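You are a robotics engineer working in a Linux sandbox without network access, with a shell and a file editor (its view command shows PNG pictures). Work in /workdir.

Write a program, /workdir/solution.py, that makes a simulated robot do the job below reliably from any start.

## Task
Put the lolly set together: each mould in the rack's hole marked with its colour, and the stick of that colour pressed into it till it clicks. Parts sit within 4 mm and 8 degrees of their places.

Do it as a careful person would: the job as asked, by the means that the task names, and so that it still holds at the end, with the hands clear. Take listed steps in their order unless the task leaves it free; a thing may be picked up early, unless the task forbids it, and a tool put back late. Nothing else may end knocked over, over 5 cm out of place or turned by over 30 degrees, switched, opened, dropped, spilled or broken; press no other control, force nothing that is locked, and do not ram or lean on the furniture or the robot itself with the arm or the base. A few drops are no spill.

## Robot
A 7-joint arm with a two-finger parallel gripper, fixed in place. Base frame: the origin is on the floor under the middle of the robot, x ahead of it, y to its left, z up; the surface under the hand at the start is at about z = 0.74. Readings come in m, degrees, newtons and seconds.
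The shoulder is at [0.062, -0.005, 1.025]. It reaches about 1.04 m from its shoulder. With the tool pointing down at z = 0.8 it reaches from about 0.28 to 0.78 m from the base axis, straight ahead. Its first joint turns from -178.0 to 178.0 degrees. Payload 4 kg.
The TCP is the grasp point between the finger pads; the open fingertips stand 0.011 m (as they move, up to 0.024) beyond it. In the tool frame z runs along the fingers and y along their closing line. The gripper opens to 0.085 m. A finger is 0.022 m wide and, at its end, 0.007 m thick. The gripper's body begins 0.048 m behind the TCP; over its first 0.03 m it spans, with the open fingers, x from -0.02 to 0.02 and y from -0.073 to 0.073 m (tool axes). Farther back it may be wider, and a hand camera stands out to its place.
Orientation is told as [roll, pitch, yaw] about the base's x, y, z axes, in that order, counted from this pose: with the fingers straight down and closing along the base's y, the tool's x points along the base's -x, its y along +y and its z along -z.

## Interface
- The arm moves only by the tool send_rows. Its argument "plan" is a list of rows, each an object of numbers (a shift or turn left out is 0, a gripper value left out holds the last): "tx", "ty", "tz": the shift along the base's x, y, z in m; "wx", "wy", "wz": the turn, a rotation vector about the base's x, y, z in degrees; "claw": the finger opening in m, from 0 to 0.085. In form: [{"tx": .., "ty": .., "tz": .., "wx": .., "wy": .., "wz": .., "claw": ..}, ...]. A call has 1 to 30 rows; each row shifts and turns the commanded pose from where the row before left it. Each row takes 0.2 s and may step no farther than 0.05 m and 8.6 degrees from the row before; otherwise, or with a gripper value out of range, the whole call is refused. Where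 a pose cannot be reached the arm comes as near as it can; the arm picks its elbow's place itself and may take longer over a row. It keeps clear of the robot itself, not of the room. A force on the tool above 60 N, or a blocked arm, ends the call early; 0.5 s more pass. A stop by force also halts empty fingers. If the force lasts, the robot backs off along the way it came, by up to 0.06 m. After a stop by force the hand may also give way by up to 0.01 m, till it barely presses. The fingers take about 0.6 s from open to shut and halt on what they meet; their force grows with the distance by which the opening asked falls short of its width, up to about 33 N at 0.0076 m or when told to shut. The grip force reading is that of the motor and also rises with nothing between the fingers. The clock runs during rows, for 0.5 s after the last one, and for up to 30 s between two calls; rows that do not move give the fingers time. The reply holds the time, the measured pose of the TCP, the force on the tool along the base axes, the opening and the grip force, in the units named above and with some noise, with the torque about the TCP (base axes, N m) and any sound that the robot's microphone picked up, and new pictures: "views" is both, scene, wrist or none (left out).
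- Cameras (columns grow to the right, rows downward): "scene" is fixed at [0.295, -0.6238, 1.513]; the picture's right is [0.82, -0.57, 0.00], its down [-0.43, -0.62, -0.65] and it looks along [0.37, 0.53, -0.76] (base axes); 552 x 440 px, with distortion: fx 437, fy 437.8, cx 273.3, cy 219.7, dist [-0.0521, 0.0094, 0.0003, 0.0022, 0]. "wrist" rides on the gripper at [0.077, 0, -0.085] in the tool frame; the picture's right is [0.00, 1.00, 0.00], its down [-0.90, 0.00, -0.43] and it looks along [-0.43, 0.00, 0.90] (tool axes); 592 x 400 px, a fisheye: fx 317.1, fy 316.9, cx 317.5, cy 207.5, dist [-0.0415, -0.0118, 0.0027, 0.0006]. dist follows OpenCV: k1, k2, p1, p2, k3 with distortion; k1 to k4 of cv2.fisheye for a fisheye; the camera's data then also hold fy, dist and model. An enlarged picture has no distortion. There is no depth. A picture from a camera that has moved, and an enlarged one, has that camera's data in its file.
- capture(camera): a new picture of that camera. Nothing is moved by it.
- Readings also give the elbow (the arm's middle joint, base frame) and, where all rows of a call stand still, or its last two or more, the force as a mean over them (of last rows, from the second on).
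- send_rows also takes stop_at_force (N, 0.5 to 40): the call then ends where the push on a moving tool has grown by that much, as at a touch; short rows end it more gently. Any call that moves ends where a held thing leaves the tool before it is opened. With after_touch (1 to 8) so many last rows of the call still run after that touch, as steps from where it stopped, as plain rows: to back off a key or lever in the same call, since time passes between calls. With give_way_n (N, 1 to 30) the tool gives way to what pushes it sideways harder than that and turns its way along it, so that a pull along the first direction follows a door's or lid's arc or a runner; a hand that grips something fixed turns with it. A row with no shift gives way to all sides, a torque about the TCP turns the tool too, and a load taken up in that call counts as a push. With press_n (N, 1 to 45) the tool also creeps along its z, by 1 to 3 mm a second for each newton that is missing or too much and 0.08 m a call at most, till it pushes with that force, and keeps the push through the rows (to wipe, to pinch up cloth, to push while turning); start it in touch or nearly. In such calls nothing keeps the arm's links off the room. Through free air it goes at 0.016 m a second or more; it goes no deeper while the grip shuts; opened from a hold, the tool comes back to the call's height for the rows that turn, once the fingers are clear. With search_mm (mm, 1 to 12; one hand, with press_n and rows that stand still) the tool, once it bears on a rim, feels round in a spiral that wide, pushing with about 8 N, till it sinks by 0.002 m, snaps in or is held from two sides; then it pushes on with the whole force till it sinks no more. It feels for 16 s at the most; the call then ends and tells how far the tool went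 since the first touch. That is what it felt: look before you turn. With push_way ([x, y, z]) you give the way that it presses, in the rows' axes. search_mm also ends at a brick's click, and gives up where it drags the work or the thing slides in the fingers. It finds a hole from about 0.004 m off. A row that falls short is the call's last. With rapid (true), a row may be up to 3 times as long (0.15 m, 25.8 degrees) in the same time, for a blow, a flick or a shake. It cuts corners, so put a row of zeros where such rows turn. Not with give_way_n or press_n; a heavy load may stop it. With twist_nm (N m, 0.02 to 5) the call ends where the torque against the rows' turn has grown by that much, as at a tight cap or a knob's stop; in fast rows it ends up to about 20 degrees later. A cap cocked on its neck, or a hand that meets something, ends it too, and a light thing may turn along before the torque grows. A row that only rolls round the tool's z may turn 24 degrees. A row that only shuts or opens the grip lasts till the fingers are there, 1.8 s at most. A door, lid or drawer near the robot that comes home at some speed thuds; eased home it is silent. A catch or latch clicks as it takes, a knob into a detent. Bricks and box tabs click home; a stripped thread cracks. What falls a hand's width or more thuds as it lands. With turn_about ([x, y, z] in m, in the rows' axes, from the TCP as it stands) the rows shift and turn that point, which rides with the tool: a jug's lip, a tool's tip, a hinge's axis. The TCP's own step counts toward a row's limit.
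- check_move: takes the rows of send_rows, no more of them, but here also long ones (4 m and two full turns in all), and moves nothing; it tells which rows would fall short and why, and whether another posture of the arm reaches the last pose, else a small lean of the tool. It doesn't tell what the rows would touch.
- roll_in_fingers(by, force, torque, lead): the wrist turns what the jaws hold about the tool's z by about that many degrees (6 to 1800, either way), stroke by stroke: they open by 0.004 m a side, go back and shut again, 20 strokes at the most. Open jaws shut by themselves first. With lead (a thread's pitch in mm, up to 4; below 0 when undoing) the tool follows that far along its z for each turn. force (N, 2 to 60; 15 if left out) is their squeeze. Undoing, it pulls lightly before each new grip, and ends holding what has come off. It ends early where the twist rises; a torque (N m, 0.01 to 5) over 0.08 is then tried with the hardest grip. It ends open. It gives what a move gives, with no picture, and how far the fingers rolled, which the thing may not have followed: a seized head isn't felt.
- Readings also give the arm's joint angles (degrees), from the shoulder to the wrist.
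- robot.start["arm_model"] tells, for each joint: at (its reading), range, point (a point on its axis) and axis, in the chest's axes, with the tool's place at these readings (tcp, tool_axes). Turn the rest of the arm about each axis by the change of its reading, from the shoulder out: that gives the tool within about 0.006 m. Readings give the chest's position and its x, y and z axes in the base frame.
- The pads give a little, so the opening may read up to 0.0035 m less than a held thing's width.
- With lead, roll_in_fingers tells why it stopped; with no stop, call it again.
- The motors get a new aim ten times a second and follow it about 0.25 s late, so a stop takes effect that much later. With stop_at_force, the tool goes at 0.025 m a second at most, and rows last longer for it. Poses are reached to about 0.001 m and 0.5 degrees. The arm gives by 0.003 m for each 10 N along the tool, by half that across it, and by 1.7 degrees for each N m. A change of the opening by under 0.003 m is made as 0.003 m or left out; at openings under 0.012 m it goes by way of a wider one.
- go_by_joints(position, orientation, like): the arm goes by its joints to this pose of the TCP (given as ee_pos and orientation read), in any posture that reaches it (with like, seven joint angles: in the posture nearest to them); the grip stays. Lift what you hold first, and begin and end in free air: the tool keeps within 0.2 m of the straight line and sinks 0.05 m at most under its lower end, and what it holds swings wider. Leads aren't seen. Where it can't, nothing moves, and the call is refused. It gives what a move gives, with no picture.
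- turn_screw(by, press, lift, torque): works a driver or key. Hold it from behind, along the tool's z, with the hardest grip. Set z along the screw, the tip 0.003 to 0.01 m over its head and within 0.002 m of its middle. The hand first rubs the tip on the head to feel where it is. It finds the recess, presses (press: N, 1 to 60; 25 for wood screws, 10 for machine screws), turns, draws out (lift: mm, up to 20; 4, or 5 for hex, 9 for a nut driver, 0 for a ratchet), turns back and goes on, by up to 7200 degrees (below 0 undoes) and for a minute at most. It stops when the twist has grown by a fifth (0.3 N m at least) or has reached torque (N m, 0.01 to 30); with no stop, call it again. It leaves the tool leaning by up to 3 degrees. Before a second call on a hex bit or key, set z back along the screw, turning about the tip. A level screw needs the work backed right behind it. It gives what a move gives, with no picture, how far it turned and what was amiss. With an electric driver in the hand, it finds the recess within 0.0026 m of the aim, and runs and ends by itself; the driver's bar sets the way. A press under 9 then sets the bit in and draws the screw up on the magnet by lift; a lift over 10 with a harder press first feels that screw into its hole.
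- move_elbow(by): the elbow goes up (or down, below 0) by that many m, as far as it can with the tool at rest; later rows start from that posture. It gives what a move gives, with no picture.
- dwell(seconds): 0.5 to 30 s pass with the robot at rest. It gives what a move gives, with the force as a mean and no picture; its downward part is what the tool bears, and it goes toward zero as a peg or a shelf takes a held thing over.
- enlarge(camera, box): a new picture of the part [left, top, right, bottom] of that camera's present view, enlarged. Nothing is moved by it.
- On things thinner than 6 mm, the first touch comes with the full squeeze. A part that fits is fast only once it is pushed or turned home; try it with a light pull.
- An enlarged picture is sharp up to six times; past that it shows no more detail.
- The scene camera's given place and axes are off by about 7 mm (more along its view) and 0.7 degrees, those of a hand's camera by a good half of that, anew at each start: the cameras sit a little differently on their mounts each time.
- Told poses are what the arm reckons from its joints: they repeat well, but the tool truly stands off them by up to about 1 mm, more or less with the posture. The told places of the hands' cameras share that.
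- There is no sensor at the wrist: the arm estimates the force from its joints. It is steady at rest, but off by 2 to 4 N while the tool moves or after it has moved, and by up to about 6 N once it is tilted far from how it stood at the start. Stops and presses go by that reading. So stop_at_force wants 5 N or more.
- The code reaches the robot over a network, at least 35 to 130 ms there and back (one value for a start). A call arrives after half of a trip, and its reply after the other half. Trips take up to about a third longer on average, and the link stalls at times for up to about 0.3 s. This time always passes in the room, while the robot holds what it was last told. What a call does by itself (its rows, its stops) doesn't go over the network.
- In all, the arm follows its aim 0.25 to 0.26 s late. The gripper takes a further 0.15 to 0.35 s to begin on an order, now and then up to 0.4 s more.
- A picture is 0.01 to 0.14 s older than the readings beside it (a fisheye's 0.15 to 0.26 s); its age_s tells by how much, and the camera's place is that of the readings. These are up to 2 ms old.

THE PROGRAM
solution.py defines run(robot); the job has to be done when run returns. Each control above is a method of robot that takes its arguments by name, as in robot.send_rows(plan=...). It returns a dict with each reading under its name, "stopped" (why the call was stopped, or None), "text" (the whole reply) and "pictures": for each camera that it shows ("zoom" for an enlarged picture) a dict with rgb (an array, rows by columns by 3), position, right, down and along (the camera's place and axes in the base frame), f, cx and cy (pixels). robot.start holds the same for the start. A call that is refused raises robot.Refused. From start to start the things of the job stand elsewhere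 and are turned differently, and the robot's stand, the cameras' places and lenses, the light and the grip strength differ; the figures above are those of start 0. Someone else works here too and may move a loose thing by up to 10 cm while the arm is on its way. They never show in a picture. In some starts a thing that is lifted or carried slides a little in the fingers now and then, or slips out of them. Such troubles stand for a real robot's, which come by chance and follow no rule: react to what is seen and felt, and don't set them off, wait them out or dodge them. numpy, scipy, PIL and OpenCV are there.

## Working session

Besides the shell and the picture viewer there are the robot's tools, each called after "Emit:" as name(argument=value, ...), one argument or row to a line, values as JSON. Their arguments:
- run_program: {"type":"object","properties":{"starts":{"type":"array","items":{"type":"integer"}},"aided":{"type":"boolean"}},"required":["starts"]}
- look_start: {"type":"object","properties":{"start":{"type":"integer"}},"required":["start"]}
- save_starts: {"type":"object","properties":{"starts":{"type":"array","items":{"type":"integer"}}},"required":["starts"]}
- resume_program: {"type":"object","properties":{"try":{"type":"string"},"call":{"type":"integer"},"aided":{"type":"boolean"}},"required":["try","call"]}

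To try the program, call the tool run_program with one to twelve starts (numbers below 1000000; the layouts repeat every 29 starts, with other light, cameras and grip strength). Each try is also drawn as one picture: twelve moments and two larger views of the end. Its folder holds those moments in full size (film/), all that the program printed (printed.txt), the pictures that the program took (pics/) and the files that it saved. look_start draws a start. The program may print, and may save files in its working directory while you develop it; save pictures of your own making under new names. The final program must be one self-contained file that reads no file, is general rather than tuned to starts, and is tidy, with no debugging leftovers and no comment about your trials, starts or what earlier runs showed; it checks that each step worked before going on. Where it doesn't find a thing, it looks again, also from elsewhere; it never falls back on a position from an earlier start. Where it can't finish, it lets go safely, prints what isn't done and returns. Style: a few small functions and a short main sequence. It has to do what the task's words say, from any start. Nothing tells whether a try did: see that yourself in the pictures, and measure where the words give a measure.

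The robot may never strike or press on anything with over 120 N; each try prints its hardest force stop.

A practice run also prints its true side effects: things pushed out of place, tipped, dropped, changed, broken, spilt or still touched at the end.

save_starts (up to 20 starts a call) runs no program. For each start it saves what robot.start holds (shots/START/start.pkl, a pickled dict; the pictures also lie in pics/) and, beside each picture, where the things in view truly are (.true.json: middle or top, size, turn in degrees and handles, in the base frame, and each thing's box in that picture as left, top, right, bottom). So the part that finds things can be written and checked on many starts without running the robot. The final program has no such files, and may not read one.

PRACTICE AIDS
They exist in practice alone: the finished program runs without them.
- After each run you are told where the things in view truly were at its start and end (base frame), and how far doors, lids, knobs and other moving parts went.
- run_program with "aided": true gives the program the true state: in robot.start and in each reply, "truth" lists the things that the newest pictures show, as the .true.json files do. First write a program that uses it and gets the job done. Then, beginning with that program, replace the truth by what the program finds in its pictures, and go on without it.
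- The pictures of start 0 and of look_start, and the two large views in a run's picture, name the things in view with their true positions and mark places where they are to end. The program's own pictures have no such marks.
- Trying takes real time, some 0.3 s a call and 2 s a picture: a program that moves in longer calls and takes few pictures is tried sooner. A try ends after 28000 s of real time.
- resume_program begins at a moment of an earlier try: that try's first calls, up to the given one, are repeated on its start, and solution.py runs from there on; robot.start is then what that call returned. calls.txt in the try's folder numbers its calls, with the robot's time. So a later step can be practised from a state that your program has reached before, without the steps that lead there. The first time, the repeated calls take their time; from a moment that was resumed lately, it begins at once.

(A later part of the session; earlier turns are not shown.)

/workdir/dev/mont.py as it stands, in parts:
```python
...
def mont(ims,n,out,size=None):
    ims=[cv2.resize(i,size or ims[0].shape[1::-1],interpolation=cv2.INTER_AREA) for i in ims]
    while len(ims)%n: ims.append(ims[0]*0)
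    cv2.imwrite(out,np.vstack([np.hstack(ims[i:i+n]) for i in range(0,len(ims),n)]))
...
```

```bash
cd /workdir && cat /tmp/bash_jobs.1000/ae01b1bba43b/stdout | cut -c1-260
```

```text
6c6
< 5 n10 looks 7 orange stick [-2.  3.  0.] -0 (115) m0.88; pink stick [-3.  1. -2.] 1 (115) m0.89; purple mould [-3.  0.  0.] 0 (0) m0.92
---
> 5 n10 looks 7 pink stick [-3.  1. -2.] 1 (115) m0.89; purple mould [-3.  0.  0.] 0 (0) m0.92
mock same
29
```

```bash
cd /workdir && python3 dev/final.py && python3 -m py_compile solution.py && grep -n "#D\|log(\|pickle\|truth\|open(" solution.py; cp solution.py dev/solution_020.py; rm -rf src_v5; cp -r src src_v5; head -30 solution.py; tail -22 solution.py
```

```text
undefined set()
1567 lines; 163 over 100; 0 over 120; 0 over 130; 0 over 140;
23:WOOD = np.array([0.25, -0.35])  # the table's log(red / green) and log(blue / green)
132:    log = np.log(rgb + 4.0)
354:        top = np.log(view.sample(view.rgb, pixels).sum(2) + 30)
"""Put the lolly set together: each mould in its hole of the rack, each stick clicked into its mould.

The hand camera surveys the table and fits models of the rack and the parts to the pictures. Each part is then
gripped and lowered into its place by touch; one that lies awkwardly is first laid down elsewhere for a better grip.
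After any setback, and at the end, the table is surveyed again.
"""
import re
from collections import Counter, namedtuple
from contextlib import suppress
from functools import lru_cache, partial
from itertools import chain, islice, product
from operator import itemgetter

import cv2
import numpy as np
from scipy.optimize import least_squares
from scipy.spatial import ConvexHull
from scipy.spatial.transform import Rotation

COLOURS = ("yellow", "green", "orange", "pink", "purple")
UP = np.array([0.0, 0.0, 1.0])
TABLE = 0.74
WOOD = np.array([0.25, -0.35])  # the table's log(red / green) and log(blue / green)
first = itemgetter(0)


def length(v):
    return np.linalg.norm(v, axis=-1)


    moves = 0
    while move := next_move(scene, arm.tcp, arm.joints):
        carry_out(arm, scene, move)
        moves += 1
    return moves > 0


def run(robot):
    scene = Scene()
    arm = Arm(robot, scene)
    for _ in range(ROUNDS):
        try:
            clear_hand(arm)
            survey(arm, scene)
            if not (work(arm, scene) or slide_drainer(arm, scene)):
                break
        except Setback as setback:
            print(f"Looking again, as {setback}.")
    with suppress(Setback):
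        clear_hand(arm)
    left = scene.left_to_do()
    print(f"Not done: {', '.join(left)}." if left else "The lolly set is put together.")
```

Emit:
run_program(
  starts=[203,204,205,206,207,208,209,210,211,212,213,214],
)

```text
start 203: the program ran to its end; ended at 717 s after 321 calls; force stops 0; side effects: none; picture: runs/020_start203/film.png
truly, at the start (base frame, m): lolly rack middle [0.63, -0.12, 0.762], turned -92.0 degrees; yellow lolly mould middle [0.414, -0.32, 0.779], turned -123.0 degrees; green lolly mould middle [0.731, 0.094, 0.779], turned -59.0 degrees; orange lolly mould middle [0.509, -0.423, 0.779], turned 30.0 degrees; pink lolly mould middle [0.529, 0.152, 0.779], turned -110.0 degrees; purple lolly mould middle [0.712, 0.234, 0.779], turned 4.0 degrees; yellow lolly stick middle [0.615, -0.341, 0.765], turned 99.0 degrees; green lolly stick middle [0.567, 0.254, 0.767], turned -39.0 degrees; orange lolly stick middle [0.73, -0.378, 0.767], turned -30.0 degrees; pink lolly stick middle [0.417, -0.17, 0.767], turned 155.0 degrees; purple lolly stick middle [0.43, -0.091, 0.767], turned 145.0 degrees; stick drainer middle [0.534, -0.135, 0.772], turned -90.0 degrees
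truly, at the end (base frame, m): lolly rack middle [0.63, -0.12, 0.762], turned -92.0 degrees; yellow lolly mould middle [0.638, 0.011, 0.785], turned -126.0 degrees; green lolly mould middle [0.635, -0.054, 0.785], turned -94.0 degrees; orange lolly mould middle [0.634, -0.12, 0.785], turned 56.0 degrees; pink lolly mould middle [0.632, -0.187, 0.785], turned -119.0 degrees; purple lolly mould middle [0.629, -0.253, 0.785], turned -75.0 degrees; yellow lolly stick middle [0.638, 0.011, 0.815], turned 144.0 degrees; green lolly stick middle [0.635, -0.054, 0.815], turned -62.0 degrees; orange lolly stick middle [0.634, -0.12, 0.815], turned -175.0 degrees; pink lolly stick middle [0.632, -0.187, 0.815], turned -161.0 degrees; purple lolly stick middle [0.629, -0.253, 0.815], turned 171.0 degrees; stick drainer middle [0.534, -0.135, 0.772], turned -90.0 degrees
The lolly set is put together.

start 204: the program ran to its end; ended at 580 s after 263 calls; force stops 0; side effects: none; picture: runs/020_start204/film.png
truly, at the start (base frame, m): lolly rack middle [0.632, 0.148, 0.762], turned -87.0 degrees; yellow lolly mould middle [0.412, -0.014, 0.779], turned -105.0 degrees; green lolly mould middle [0.357, 0.255, 0.779], turned 133.0 degrees; orange lolly mould middle [0.517, -0.263, 0.779], turned -137.0 degrees; pink lolly mould middle [0.734, 0.171, 0.779], turned 130.0 degrees; purple lolly mould middle [0.727, 0.36, 0.779], turned -12.0 degrees; yellow lolly stick middle [0.703, -0.104, 0.767], turned 71.0 degrees; green lolly stick middle [0.518, 0.431, 0.767], turned 20.0 degrees; orange lolly stick middle [0.521, -0.097, 0.8], turned -145.0 degrees; pink lolly stick middle [0.472, 0.095, 0.767], turned 177.0 degrees; purple lolly stick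 middle [0.609, 0.404, 0.767], turned -70.0 degrees
truly, at the end (base frame, m): lolly rack middle [0.632, 0.148, 0.762], turned -87.0 degrees; yellow lolly mould middle [0.63, 0.28, 0.785], turned -116.0 degrees; green lolly mould middle [0.632, 0.214, 0.785], turned 141.0 degrees; orange lolly mould middle [0.634, 0.148, 0.785], turned -124.0 degrees; pink lolly mould middle [0.638, 0.081, 0.785], turned 78.0 degrees; purple lolly mould middle [0.641, 0.016, 0.785], turned -81.0 degrees; yellow lolly stick middle [0.63, 0.28, 0.815], turned -168.0 degrees; green lolly stick middle [0.632, 0.214, 0.815], turned -149.0 degrees; orange lolly stick middle [0.634, 0.148, 0.815], turned -112.0 degrees; pink lolly stick middle [0.638, 0.081, 0.815], turned -147.0 degrees; purple lolly stick middle [0.641, 0.016, 0.815], turned -59.0 degrees; stick drainer middle [0.535, 0.098, 0.772], turned -91.0 degrees
The lolly set is put together.

start 205: the program ran to its end; ended at 697 s after 302 calls; force stops 0; side effects: none; picture: runs/020_start205/film.png
truly, at the start (base frame, m): lolly rack middle [0.641, -0.142, 0.762], turned -89.0 degrees; yellow lolly mould middle [0.643, -0.412, 0.779], turned -134.0 degrees; green lolly mould middle [0.64, 0.19, 0.779], turned -107.0 degrees; orange lolly mould middle [0.448, -0.084, 0.779], turned 104.0 degrees; pink lolly mould middle [0.723, -0.104, 0.779], turned -167.0 degrees; purple lolly mould middle [0.445, 0.154, 0.779], turned 55.0 degrees; yellow lolly stick middle [0.474, -0.422, 0.767], turned -42.0 degrees; green lolly stick middle [0.524, 0.096, 0.767], turned 111.0 degrees; orange lolly stick middle [0.75, -0.367, 0.767], turned -13.0 degrees; pink lolly stick middle [0.709, 0.065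, 0.767], turned 61.0 degrees; purple lolly stick middle [0.487, -0.235, 0.767], turned -34.0 degrees; stick drainer middle [0.537, -0.143, 0.772], turned -89.0 degrees
truly, at the end (base frame, m): lolly rack middle [0.641, -0.142, 0.762], turned -89.0 degrees; yellow lolly mould middle [0.642, -0.009, 0.785], turned -62.0 degrees; green lolly mould middle [0.644, -0.076, 0.785], turned -108.0 degrees; orange lolly mould middle [0.644, -0.143, 0.785], turned 138.0 degrees; pink lolly mould middle [0.646, -0.208, 0.785], turned -168.0 degrees; purple lolly mould middle [0.647, -0.274, 0.785], turned 56.0 degrees; yellow lolly stick middle [0.642, -0.009, 0.815], turned 64.0 degrees; green lolly stick middle [0.644, -0.076, 0.815], turned -100.0 degrees; orange lolly stick middle [0.644, -0.143, 0.815], turned -36.0 degrees; pink lolly stick middle [0.646, -0.208, 0.815], turned 12.0 degrees; purple lolly stick middle [0.647, -0.274, 0.815], turned -134.0 degrees; stick drainer middle [0.537, -0.143, 0.772], turned -89.0 degrees
The lolly set is put together.

start 206: the program ran to its end; ended at 644 s after 277 calls; force stops 0; side effects: none; picture: runs/020_start206/film.png
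truly, at the start (base frame, m): lolly rack middle [0.632, -0.127, 0.762], turned -91.0 degrees; yellow lolly mould middle [0.718, -0.305, 0.779], turned 144.0 degrees; green lolly mould middle [0.579, 0.257, 0.779], turned 163.0 degrees; orange lolly mould middle [0.573, -0.458, 0.779], turned 132.0 degrees; pink lolly mould middle [0.532, 0.105, 0.779], turned -81.0 degrees; purple lolly mould middle [0.554, 0.188, 0.779], turned -119.0 degrees; yellow lolly stick middle [0.454, -0.065, 0.767], turned -38.0 degrees; green lolly stick middle [0.704, 0.215, 0.767], turned -32.0 degrees; orange lolly stick middle [0.495, -0.361, 0.767], turned 51.0 degrees; pink lolly stick middle [0.478, -0.124, 0.767], turned 46.0 degrees; purple lolly stick middle [0.657, 0.105, 0.767], turned -29.0 degrees; stick drainer middle [0.534, -0.135, 0.772], turned -90.0 degrees
truly, at the end (base frame, m): lolly rack middle [0.632, -0.127, 0.762], turned -91.0 degrees; yellow lolly mould middle [0.637, 0.006, 0.785], turned -167.0 degrees; green lolly mould middle [0.637, -0.061, 0.785], turned 140.0 degrees; orange lolly mould middle [0.635, -0.128, 0.785], turned 142.0 degrees; pink lolly mould middle [0.634, -0.193, 0.785], turned -92.0 degrees; purple lolly mould middle [0.633, -0.259, 0.785], turned -156.0 degrees; yellow lolly stick middle [0.637, 0.006, 0.815], turned 64.0 degrees; green lolly stick middle [0.637, -0.061, 0.815], turned -35.0 degrees; orange lolly stick middle [0.635, -0.128, 0.815], turned -86.0 degrees; pink lolly stick middle [0.634, -0.193, 0.815], turned -128.0 degrees; purple lolly stick middle [0.633, -0.259, 0.815], turned -103.0 degrees; stick drainer middle [0.534, -0.135, 0.772], turned -90.0 degrees; ice cube tray middle [0.899, 0.285, 0.756], turned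 -6.0 degrees
The lolly set is put together.

start 207: the program ran to its end; ended at 742 s after 334 calls; force stops 0; side effects: none; picture: runs/020_start207/film.png
truly, at the start (base frame, m): lolly rack middle [0.632, -0.172, 0.762], turned -91.0 degrees; yellow lolly mould middle [0.531, -0.505, 0.779], turned 106.0 degrees; green lolly mould middle [0.397, -0.121, 0.779], turned 82.0 degrees; orange lolly mould middle [0.753, -0.429, 0.779], turned -81.0 degrees; pink lolly mould middle [0.614, 0.193, 0.779], turned -32.0 degrees; purple lolly mould middle [0.447, 0.002, 0.779], turned 132.0 degrees; yellow lolly stick middle [0.708, -0.116, 0.767], turned 105.0 degrees; green lolly stick middle [0.641, 0.101, 0.767], turned -73.0 degrees; orange lolly stick middle [0.487, -0.403, 0.767], turned -132.0 degrees; pink lolly stick middle [0.446, -0.236, 0.767], turned -89.0 degrees; purple lolly stick middle [0.517, 0.188, 0.767], turned -54.0 degrees; stick drainer middle [0.537, -0.191, 0.772], turned -90.0 degrees
truly, at the end (base frame, m): lolly rack middle [0.632, -0.172, 0.762], turned -91.0 degrees; yellow lolly mould middle [0.637, -0.041, 0.785], turned 174.0 degrees; green lolly mould middle [0.635, -0.107, 0.785], turned 117.0 degrees; orange lolly mould middle [0.634, -0.171, 0.785], turned -81.0 degrees; pink lolly mould middle [0.633, -0.239, 0.785], turned -87.0 degrees; purple lolly mould middle [0.632, -0.305, 0.785], turned 155.0 degrees; yellow lolly stick middle [0.637, -0.041, 0.815], turned 73.0 degrees; green lolly stick middle [0.635, -0.107, 0.815], turned -76.0 degrees; orange lolly stick middle [0.634, -0.171, 0.815], turned -164.0 degrees; pink lolly stick middle [0.633, -0.239, 0.815], turned 80.0 degrees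; purple lolly stick middle [0.632, -0.305, 0.815], turned -121.0 degrees; stick drainer middle [0.537, -0.191, 0.772], turned -90.0 degrees
Looking again, as the pink mould slipped out of the fingers.
The lolly set is put together.

start 208: the program ran to its end; ended at 635 s after 290 calls; force stops 0; side effects: none; picture: runs/020_start208/film.png
truly, at the start (base frame, m): lolly rack middle [0.644, -0.188, 0.762], turned -98.0 degrees; yellow lolly mould middle [0.428, -0.1, 0.779], turned -21.0 degrees; green lolly mould middle [0.624, 0.195, 0.779], turned 169.0 degrees; orange lolly mould middle [0.688, -0.522, 0.779], turned 180.0 degrees; pink lolly mould middle [0.573, 0.119, 0.779], turned -111.0 degrees; purple lolly mould middle [0.682, 0.078, 0.779], turned -8.0 degrees; yellow lolly stick middle [0.416, -0.442, 0.767], turned -144.0 degrees; green lolly stick middle [0.456, -0.043, 0.767], turned -140.0 degrees; orange lolly stick middle [0.527, -0.451, 0.767], turned -178.0 degrees; pink lolly stick middle [0.756, -0.126, 0.767], turned 18.0 degrees; purple lolly stick middle [0.493, -0.287, 0.767], turned 3.0 degrees; stick drainer middle [0.534, -0.185, 0.772], turned -90.0 degrees
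truly, at the end (base frame, m): lolly rack middle [0.644, -0.188, 0.762], turned -98.0 degrees; yellow lolly mould middle [0.665, -0.057, 0.785], turned 49.0 degrees; green lolly mould middle [0.657, -0.123, 0.785], turned 147.0 degrees; orange lolly mould middle [0.648, -0.188, 0.785], turned 179.0 degrees; pink lolly mould middle [0.637, -0.253, 0.785], turned -120.0 degrees; purple lolly mould middle [0.628, -0.32, 0.785], turned -17.0 degrees; yellow lolly stick middle [0.665, -0.057, 0.815], turned 105.0 degrees; green lolly stick middle [0.657, -0.123, 0.815], turned 28.0 degrees; orange lolly stick middle [0.648, -0.188, 0.815], turned -159.0 degrees; pink lolly stick middle [0.637, -0.253, 0.815], turned -160.0 degrees; purple lolly stick middle [0.628, -0.32, 0.815], turned 92.0 degrees; stick drainer middle [0.534, -0.185, 0.772], turned -90.0 degrees; ice cube tray middle [0.899, 0.235, 0.756], turned -6.0 degrees
The lolly set is put together.

start 209: the program ran to its end; ended at 748 s after 330 calls; force stops 0; side effects: none; picture: runs/020_start209/film.png
truly, at the start (base frame, m): lolly rack middle [0.546, 0.454, 0.762], turned -51.0 degrees; yellow lolly mould middle [0.704, 0.253, 0.779], turned -46.0 degrees; green lolly mould middle [0.352, 0.579, 0.779], turned -15.0 degrees; orange lolly mould middle [0.741, 0.111, 0.779], turned 132.0 degrees; pink lolly mould middle [0.411, 0.249, 0.779], turned 34.0 degrees; purple lolly mould middle [0.233, 0.341, 0.779], turned 125.0 degrees; yellow lolly stick middle [0.562, 0.214, 0.767], turned -7.0 degrees; green lolly stick middle [0.256, 0.6, 0.767], turned -149.0 degrees; orange lolly stick middle [0.684, 0.039, 0.767], turned -54.0 degrees; pink lolly stick middle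 [0.66, 0.131, 0.767], turned -52.0 degrees; purple lolly stick middle [0.203, 0.503, 0.767], turned -142.0 degrees; stick drainer middle [0.508, 0.317, 0.772], turned -45.0 degrees
truly, at the end (base frame, m): lolly rack middle [0.546, 0.454, 0.762], turned -51.0 degrees; yellow lolly mould middle [0.466, 0.559, 0.785], turned -33.0 degrees; green lolly mould middle [0.507, 0.507, 0.785], turned -31.0 degrees; orange lolly mould middle [0.549, 0.456, 0.785], turned 134.0 degrees; pink lolly mould middle [0.59, 0.404, 0.785], turned -26.0 degrees; purple lolly mould middle [0.632, 0.355, 0.785], turned 150.0 degrees; yellow lolly stick middle [0.466, 0.559, 0.815], turned 133.0 degrees; green lolly stick middle [0.507, 0.507, 0.815], turned 125.0 degrees; orange lolly stick middle [0.549, 0.456, 0.815], turned -146.0 degrees; pink lolly stick middle [0.59, 0.404, 0.815], turned -63.0 degrees; purple lolly stick middle [0.632, 0.355, 0.815], turned -161.0 degrees
Looking again, as the yellow stick slipped out of the fingers.
Looking again, as the orange stick slipped out of the fingers.
The lolly set is put together.

start 210: the program ran to its end; ended at 625 s after 273 calls; force stops 0; side effects: none; picture: runs/020_start210/film.png
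truly, at the start (base frame, m): lolly rack middle [0.638, 0.015, 0.762], turned -90.0 degrees; yellow lolly mould middle [0.482, -0.249, 0.779], turned 109.0 degrees; green lolly mould middle [0.695, 0.355, 0.779], turned -19.0 degrees; orange lolly mould middle [0.409, -0.285, 0.779], turned -98.0 degrees; pink lolly mould middle [0.749, 0.203, 0.779], turned 150.0 degrees; purple lolly mould middle [0.532, 0.308, 0.779], turned -25.0 degrees; yellow lolly stick middle [0.663, -0.28, 0.767], turned 105.0 degrees; green lolly stick middle [0.712, 0.024, 0.767], turned 145.0 degrees; orange lolly stick middle [0.512, -0.12, 0.767], turned 30.0 degrees; pink lolly stick middle [0.43, 0.12, 0.767], turned 154.0 degrees; purple lolly stick middle [0.483, -0.035, 0.767], turned 28.0 degrees; stick drainer middle [0.539, 0.023, 0.772], turned -89.0 degrees
truly, at the end (base frame, m): lolly rack middle [0.638, 0.015, 0.762], turned -90.0 degrees; yellow lolly mould middle [0.641, 0.148, 0.785], turned -158.0 degrees; green lolly mould middle [0.64, 0.081, 0.785], turned -70.0 degrees; orange lolly mould middle [0.64, 0.015, 0.785], turned -37.0 degrees; pink lolly mould middle [0.64, -0.051, 0.785], turned 155.0 degrees; purple lolly mould middle [0.641, -0.116, 0.785], turned -47.0 degrees; yellow lolly stick middle [0.641, 0.148, 0.815], turned 112.0 degrees; green lolly stick middle [0.64, 0.081, 0.815], turned -179.0 degrees; orange lolly stick middle [0.64, 0.015, 0.815], turned 131.0 degrees; pink lolly stick middle [0.64, -0.051, 0.815], turned -154.0 degrees; purple lolly stick middle [0.641, -0.116, 0.815], turned 102.0 degrees; stick drainer middle [0.539, 0.023, 0.772], turned -89.0 degrees
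The lolly set is put together.

start 211: the program ran to its end; ended at 769 s after 318 calls; force stops 0; side effects: none; picture: runs/020_start211/film.png
truly, at the start (base frame, m): lolly rack middle [0.724, 0.064, 0.762], turned 95.0 degrees; yellow lolly mould middle [0.412, 0.027, 0.779], turned -9.0 degrees; green lolly mould middle [0.426, 0.268, 0.779], turned 46.0 degrees; orange lolly mould middle [0.446, 0.143, 0.779], turned 135.0 degrees; pink lolly mould middle [0.565, 0.349, 0.779], turned -1.0 degrees; purple lolly mould middle [0.426, 0.417, 0.779], turned -95.0 degrees; yellow lolly stick middle [0.601, -0.153, 0.767], turned 180.0 degrees; green lolly stick middle [0.522, 0.221, 0.767], turned -138.0 degrees; orange lolly stick middle [0.54, -0.127, 0.767], turned 39.0 degrees; pink lolly stick middle [0.586, 0.079, 0.801], turned -90.0 degrees; purple lolly stick middle [0.682, 0.422, 0.767], turned 120.0 degrees
truly, at the end (base frame, m): lolly rack middle [0.724, 0.064, 0.762], turned 95.0 degrees; yellow lolly mould middle [0.732, -0.067, 0.785], turned 72.0 degrees; green lolly mould middle [0.725, -0.002, 0.785], turned -33.0 degrees; orange lolly mould middle [0.721, 0.063, 0.785], turned 172.0 degrees; pink lolly mould middle [0.715, 0.13, 0.785], turned -7.0 degrees; purple lolly mould middle [0.71, 0.195, 0.785], turned -150.0 degrees; yellow lolly stick middle [0.732, -0.067, 0.815], turned -42.0 degrees; green lolly stick middle [0.725, -0.002, 0.815], turned -99.0 degrees; orange lolly stick middle [0.721, 0.063, 0.815], turned -107.0 degrees; pink lolly stick middle [0.715, 0.13, 0.815], turned -69.0 degrees; purple lolly stick middle [0.71, 0.195, 0.815], turned 78.0 degrees; stick drainer middle [0.586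, 0.079, 0.772], turned -90.0 degrees
Looking again, as the orange stick slipped out of the fingers.
The lolly set is put together.

start 212: the program ran to its end; ended at 643 s after 280 calls; force stops 0; side effects: none; picture: runs/020_start212/film.png
truly, at the start (base frame, m): lolly rack middle [0.678, -0.064, 0.762], turned -95.0 degrees; yellow lolly mould middle [0.66, -0.36, 0.779], turned -84.0 degrees; green lolly mould middle [0.51, 0.158, 0.779], turned 71.0 degrees; orange lolly mould middle [0.598, -0.427, 0.779], turned 50.0 degrees; pink lolly mould middle [0.641, 0.343, 0.779], turned 97.0 degrees; purple lolly mould middle [0.7, 0.157, 0.779], turned -32.0 degrees; yellow lolly stick middle [0.548, -0.388, 0.767], turned -114.0 degrees; green lolly stick middle [0.634, 0.209, 0.767], turned 97.0 degrees; orange lolly stick middle [0.46, -0.107, 0.767], turned 54.0 degrees; pink lolly stick middle [0.48, -0.014, 0.767], turned -8.0 degrees; purple lolly stick middle [0.442, -0.283, 0.767], turned -135.0 degrees; stick drainer middle [0.539, -0.07, 0.772], turned -88.0 degrees
truly, at the end (base frame, m): lolly rack middle [0.678, -0.064, 0.762], turned -95.0 degrees; yellow lolly mould middle [0.692, 0.067, 0.785], turned -23.0 degrees; green lolly mould middle [0.686, 0.002, 0.785], turned 83.0 degrees; orange lolly mould middle [0.68, -0.064, 0.785], turned 97.0 degrees; pink lolly mould middle [0.676, -0.131, 0.785], turned 31.0 degrees; purple lolly mould middle [0.67, -0.195, 0.785], turned -59.0 degrees; yellow lolly stick middle [0.692, 0.067, 0.815], turned 167.0 degrees; green lolly stick middle [0.686, 0.002, 0.815], turned -93.0 degrees; orange lolly stick middle [0.68, -0.064, 0.815], turned -166.0 degrees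; pink lolly stick middle [0.676, -0.131, 0.815], turned -60.0 degrees; purple lolly stick middle [0.67, -0.195, 0.815], turned -85.0 degrees; stick drainer middle [0.539, -0.07, 0.772], turned -88.0 degrees; ice cube tray middle [0.899, 0.335, 0.756], turned -6.0 degrees; leaflet middle [0.855, -0.046, 0.873], turned -89.0 degrees
The lolly set is put together.

start 213: the program ran to its end; ended at 707 s after 311 calls; force stops 0; side effects: none; picture: runs/020_start213/film.png
truly, at the start (base frame, m): lolly rack middle [0.63, 0.028, 0.762], turned 91.0 degrees; yellow lolly mould middle [0.545, -0.32, 0.779], turned 118.0 degrees; green lolly mould middle [0.74, 0.156, 0.779], turned -72.0 degrees; orange lolly mould middle [0.477, -0.284, 0.779], turned 107.0 degrees; pink lolly mould middle [0.76, -0.027, 0.779], turned 120.0 degrees; purple lolly mould middle [0.763, 0.075, 0.779], turned 150.0 degrees; yellow lolly stick middle [0.741, -0.111, 0.767], turned 50.0 degrees; green lolly stick middle [0.493, 0.297, 0.767], turned -88.0 degrees; orange lolly stick middle [0.464, 0.004, 0.767], turned 121.0 degrees; pink lolly stick middle [0.427, 0.159, 0.767], turned -55.0 degrees; purple lolly stick middle [0.679, 0.296, 0.767], turned -62.0 degrees; stick drainer middle [0.504, 0.045, 0.772], turned -80.0 degrees
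truly, at the end (base frame, m): lolly rack middle [0.63, 0.028, 0.762], turned 91.0 degrees; yellow lolly mould middle [0.629, -0.104, 0.785], turned 91.0 degrees; green lolly mould middle [0.627, -0.038, 0.785], turned -111.0 degrees; orange lolly mould middle [0.627, 0.029, 0.785], turned 110.0 degrees; pink lolly mould middle [0.625, 0.094, 0.785], turned 109.0 degrees; purple lolly mould middle [0.625, 0.161, 0.785], turned 126.0 degrees; yellow lolly stick middle [0.629, -0.104, 0.815], turned -73.0 degrees; green lolly stick middle [0.627, -0.038, 0.815], turned 157.0 degrees; orange lolly stick middle [0.627, 0.029, 0.815], turned -88.0 degrees; pink lolly stick middle [0.625, 0.094, 0.815], turned 80.0 degrees; purple lolly stick middle [0.625, 0.161, 0.815], turned -168.0 degrees; stick drainer middle [0.504, 0.045, 0.772], turned -80.0 degrees
Looking again, as something yellow is not where it was.
The lolly set is put together.

start 214: the program ran to its end; ended at 850 s after 352 calls; force stops 0; side effects: none; picture: runs/020_start214/film.png
truly, at the start (base frame, m): lolly rack middle [0.644, -0.104, 0.762], turned -91.0 degrees; yellow lolly mould middle [0.466, -0.313, 0.779], turned 158.0 degrees; green lolly mould middle [0.73, -0.057, 0.779], turned 32.0 degrees; orange lolly mould middle [0.657, -0.336, 0.779], turned 138.0 degrees; pink lolly mould middle [0.702, 0.182, 0.779], turned 104.0 degrees; purple lolly mould middle [0.536, 0.242, 0.779], turned -126.0 degrees; yellow lolly stick middle [0.497, -0.173, 0.767], turned -45.0 degrees; green lolly stick middle [0.575, 0.159, 0.767], turned 93.0 degrees; orange lolly stick middle [0.482, -0.227, 0.767], turned 5.0 degrees; pink lolly stick middle [0.459, -0.058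, 0.767], turned 40.0 degrees; purple lolly stick middle [0.427, 0.072, 0.767], turned 114.0 degrees; stick drainer middle [0.534, -0.085, 0.772], turned -90.0 degrees
truly, at the end (base frame, m): lolly rack middle [0.644, -0.104, 0.762], turned -91.0 degrees; yellow lolly mould middle [0.648, 0.027, 0.785], turned 168.0 degrees; green lolly mould middle [0.648, -0.037, 0.785], turned -4.0 degrees; orange lolly mould middle [0.646, -0.104, 0.785], turned 141.0 degrees; pink lolly mould middle [0.647, -0.17, 0.785], turned 44.0 degrees; purple lolly mould middle [0.645, -0.235, 0.785], turned -151.0 degrees; yellow lolly stick middle [0.648, 0.027, 0.815], turned 164.0 degrees; green lolly stick middle [0.648, -0.037, 0.815], turned 170.0 degrees; orange lolly stick middle [0.646, -0.104, 0.815], turned -110.0 degrees; pink lolly stick middle [0.647, -0.17, 0.815], turned -82.0 degrees; purple lolly stick middle [0.645, -0.235, 0.815], turned 148.0 degrees; stick drainer middle [0.534, -0.087, 0.772], turned -90.0 degrees
Looking again, as something orange is not where it was.
The lolly set is put together.
```

```bash
cd /workdir; ls runs/020_start214 runs/020_start214/film; ls runs/020_start214/pics | tail -4; tail -3 runs/020_start214/calls.txt; cat runs/020_start214/printed.txt
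```

```text
runs/020_start214:
calls.txt
film
film.png
pics
printed.txt
solution.py

runs/020_start214/film:
00_0s.png
01_24s.png
02_74s.png
03_111s.png
04_143s.png
05_184s.png
06_253s.png
07_333s.png
08_419s.png
09_569s.png
10_703s.png
11_850s.png
395_wrist.json
395_wrist.png
397_wrist.json
397_wrist.png
350 846.8 s send_rows
351 849.0 s go_by_joints
352 849.8 s send_rows
Looking again, as something orange is not where it was.
The lolly set is put together.
```

View /workdir/runs/020_start214/film.png

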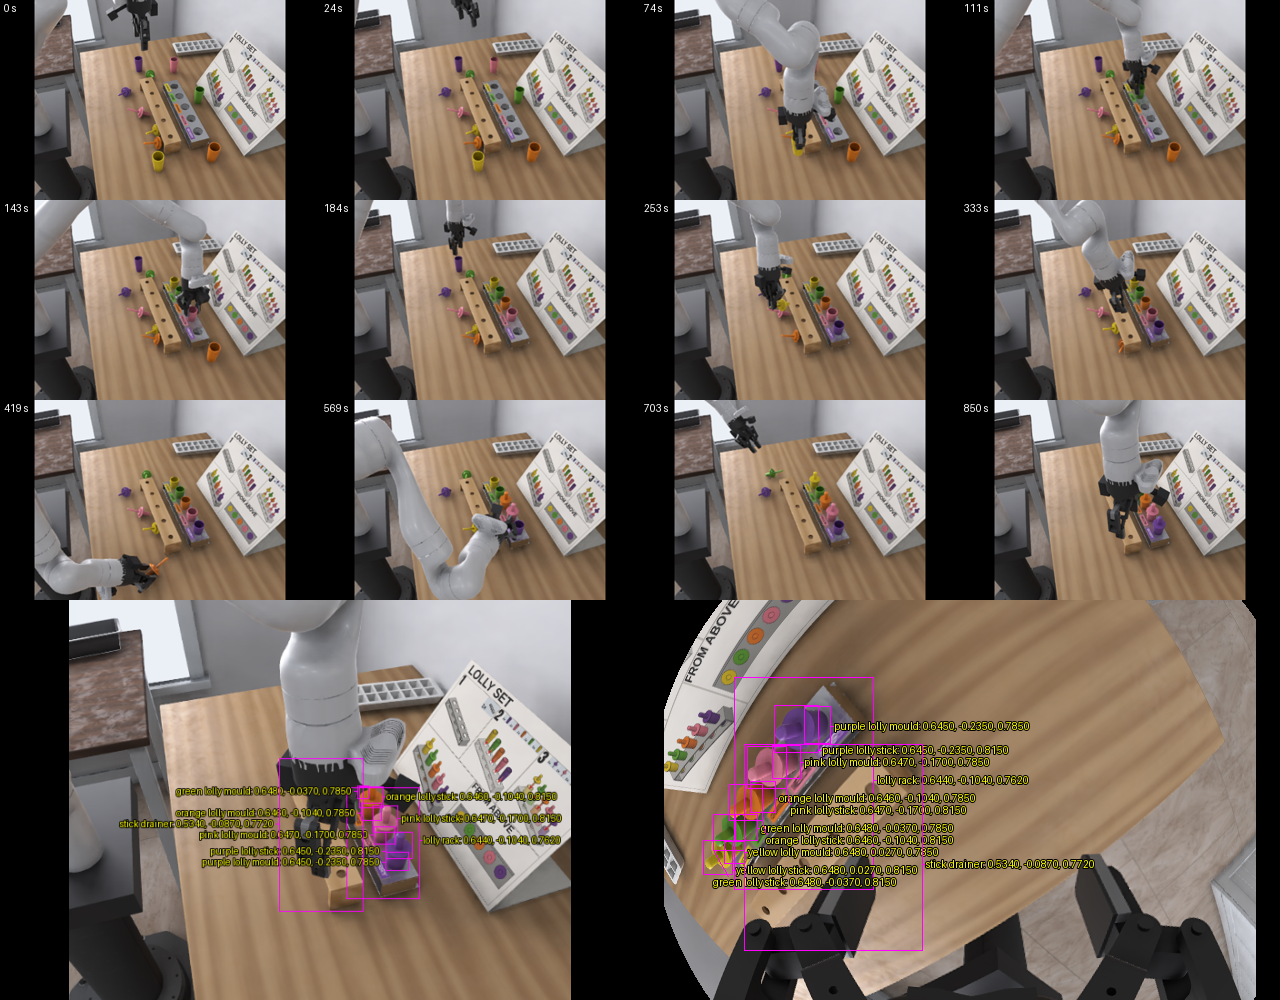

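```bash
cd /workdir && cat > dev/endcheck.py <<'E'
import numpy as np, sys
# start: rack x, y, turn; five mould/stick x, y (mm) as told after the run
D={203:(630,-120,-92,[638,11,635,-54,634,-120,632,-187,629,-253]),204:(632,148,-87,[630,280,632,214,634,148,638,81,641,16]),
205:(641,-142,-89,[642,-9,644,-76,644,-143,646,-208,647,-274]),206:(632,-127,-91,[637,6,637,-61,635,-128,634,-193,633,-259]),
207:(632,-172,-91,[637,-41,635,-107,634,-171,633,-239,632,-305]),208:(644,-188,-98,[665,-57,657,-123,648,-188,637,-253,628,-320]),
209:(546,454,-51,[466,559,507,507,549,456,590,404,632,355]),210:(638,15,-90,[641,148,640,81,640,15,640,-51,641,-116]),
211:(724,64,95,[732,-67,725,-2,721,63,715,130,710,195]),212:(678,-64,-95,[692,67,686,2,680,-64,676,-131,670,-195]),
213:(630,28,91,[629,-104,627,-38,627,29,625,94,625,161]),214:(644,-104,-91,[648,27,648,-37,646,-104,647,-170,645,-235])}
for s,(x,y,t,p) in D.items():
    t=np.radians(t); u=np.array([np.cos(t),np.sin(t)]); v=np.array([-u[1],u[0]])
    H=np.array([[x,y]+66*i*u+3*v for i in range(-2,3)]); print(s,np.linalg.norm(np.reshape(p,(5,2))-H,axis=1).round(1))
E
python3 dev/endcheck.py; cat > dev/endpics.py <<'E'
import sys,glob,json,cv2,numpy as np
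sys.path.insert(0,'/workdir/dev'); from mont import mont
ims=[]
for d in sorted(glob.glob(f'/workdir/runs/{sys.argv[1]}_start*')):
    f=sorted(glob.glob(d+'/pics/*_wrist.png'),key=lambda n:int(n.split('/')[-1].split('_')[0]))[-2]
    im=cv2.imread(f)[20:300,70:560]; im=cv2.resize(im,None,fx=1.3,fy=1.3,interpolation=cv2.INTER_CUBIC); cv2.putText(im,d.split('start')[1],(5,25),0,.9,(255,255,255),2); ims.append(im)
mont(ims,3,'/workdir/dev/a.png')
E
python3 dev/endpics.py 020
```

```text
203 [0.9 0.3 1.  1.6 1.1]
204 [1.9 0.5 1.  1.3 1. ]
205 [1.  1.2 1.1 0.9 0.7]
206 [1.1 0.9 0.9 0.2 0.3]
207 [1.  1.5 1.5 1.3 1.2]
208 [0.8 0.8 1.1 1.1 1.1]
209 [0.9 0.3 0.7 0.6 1.8]
210 [1. 1. 1. 1. 1.]
211 [0.9 1.8 0.7 0.6 0.5]
212 [0.5 0.9 1.  1.3 0.9]
213 [0.3 1.2 1.1 0.9 1.1]
214 [1.6 1.1 1.  1.2 1.1]
```

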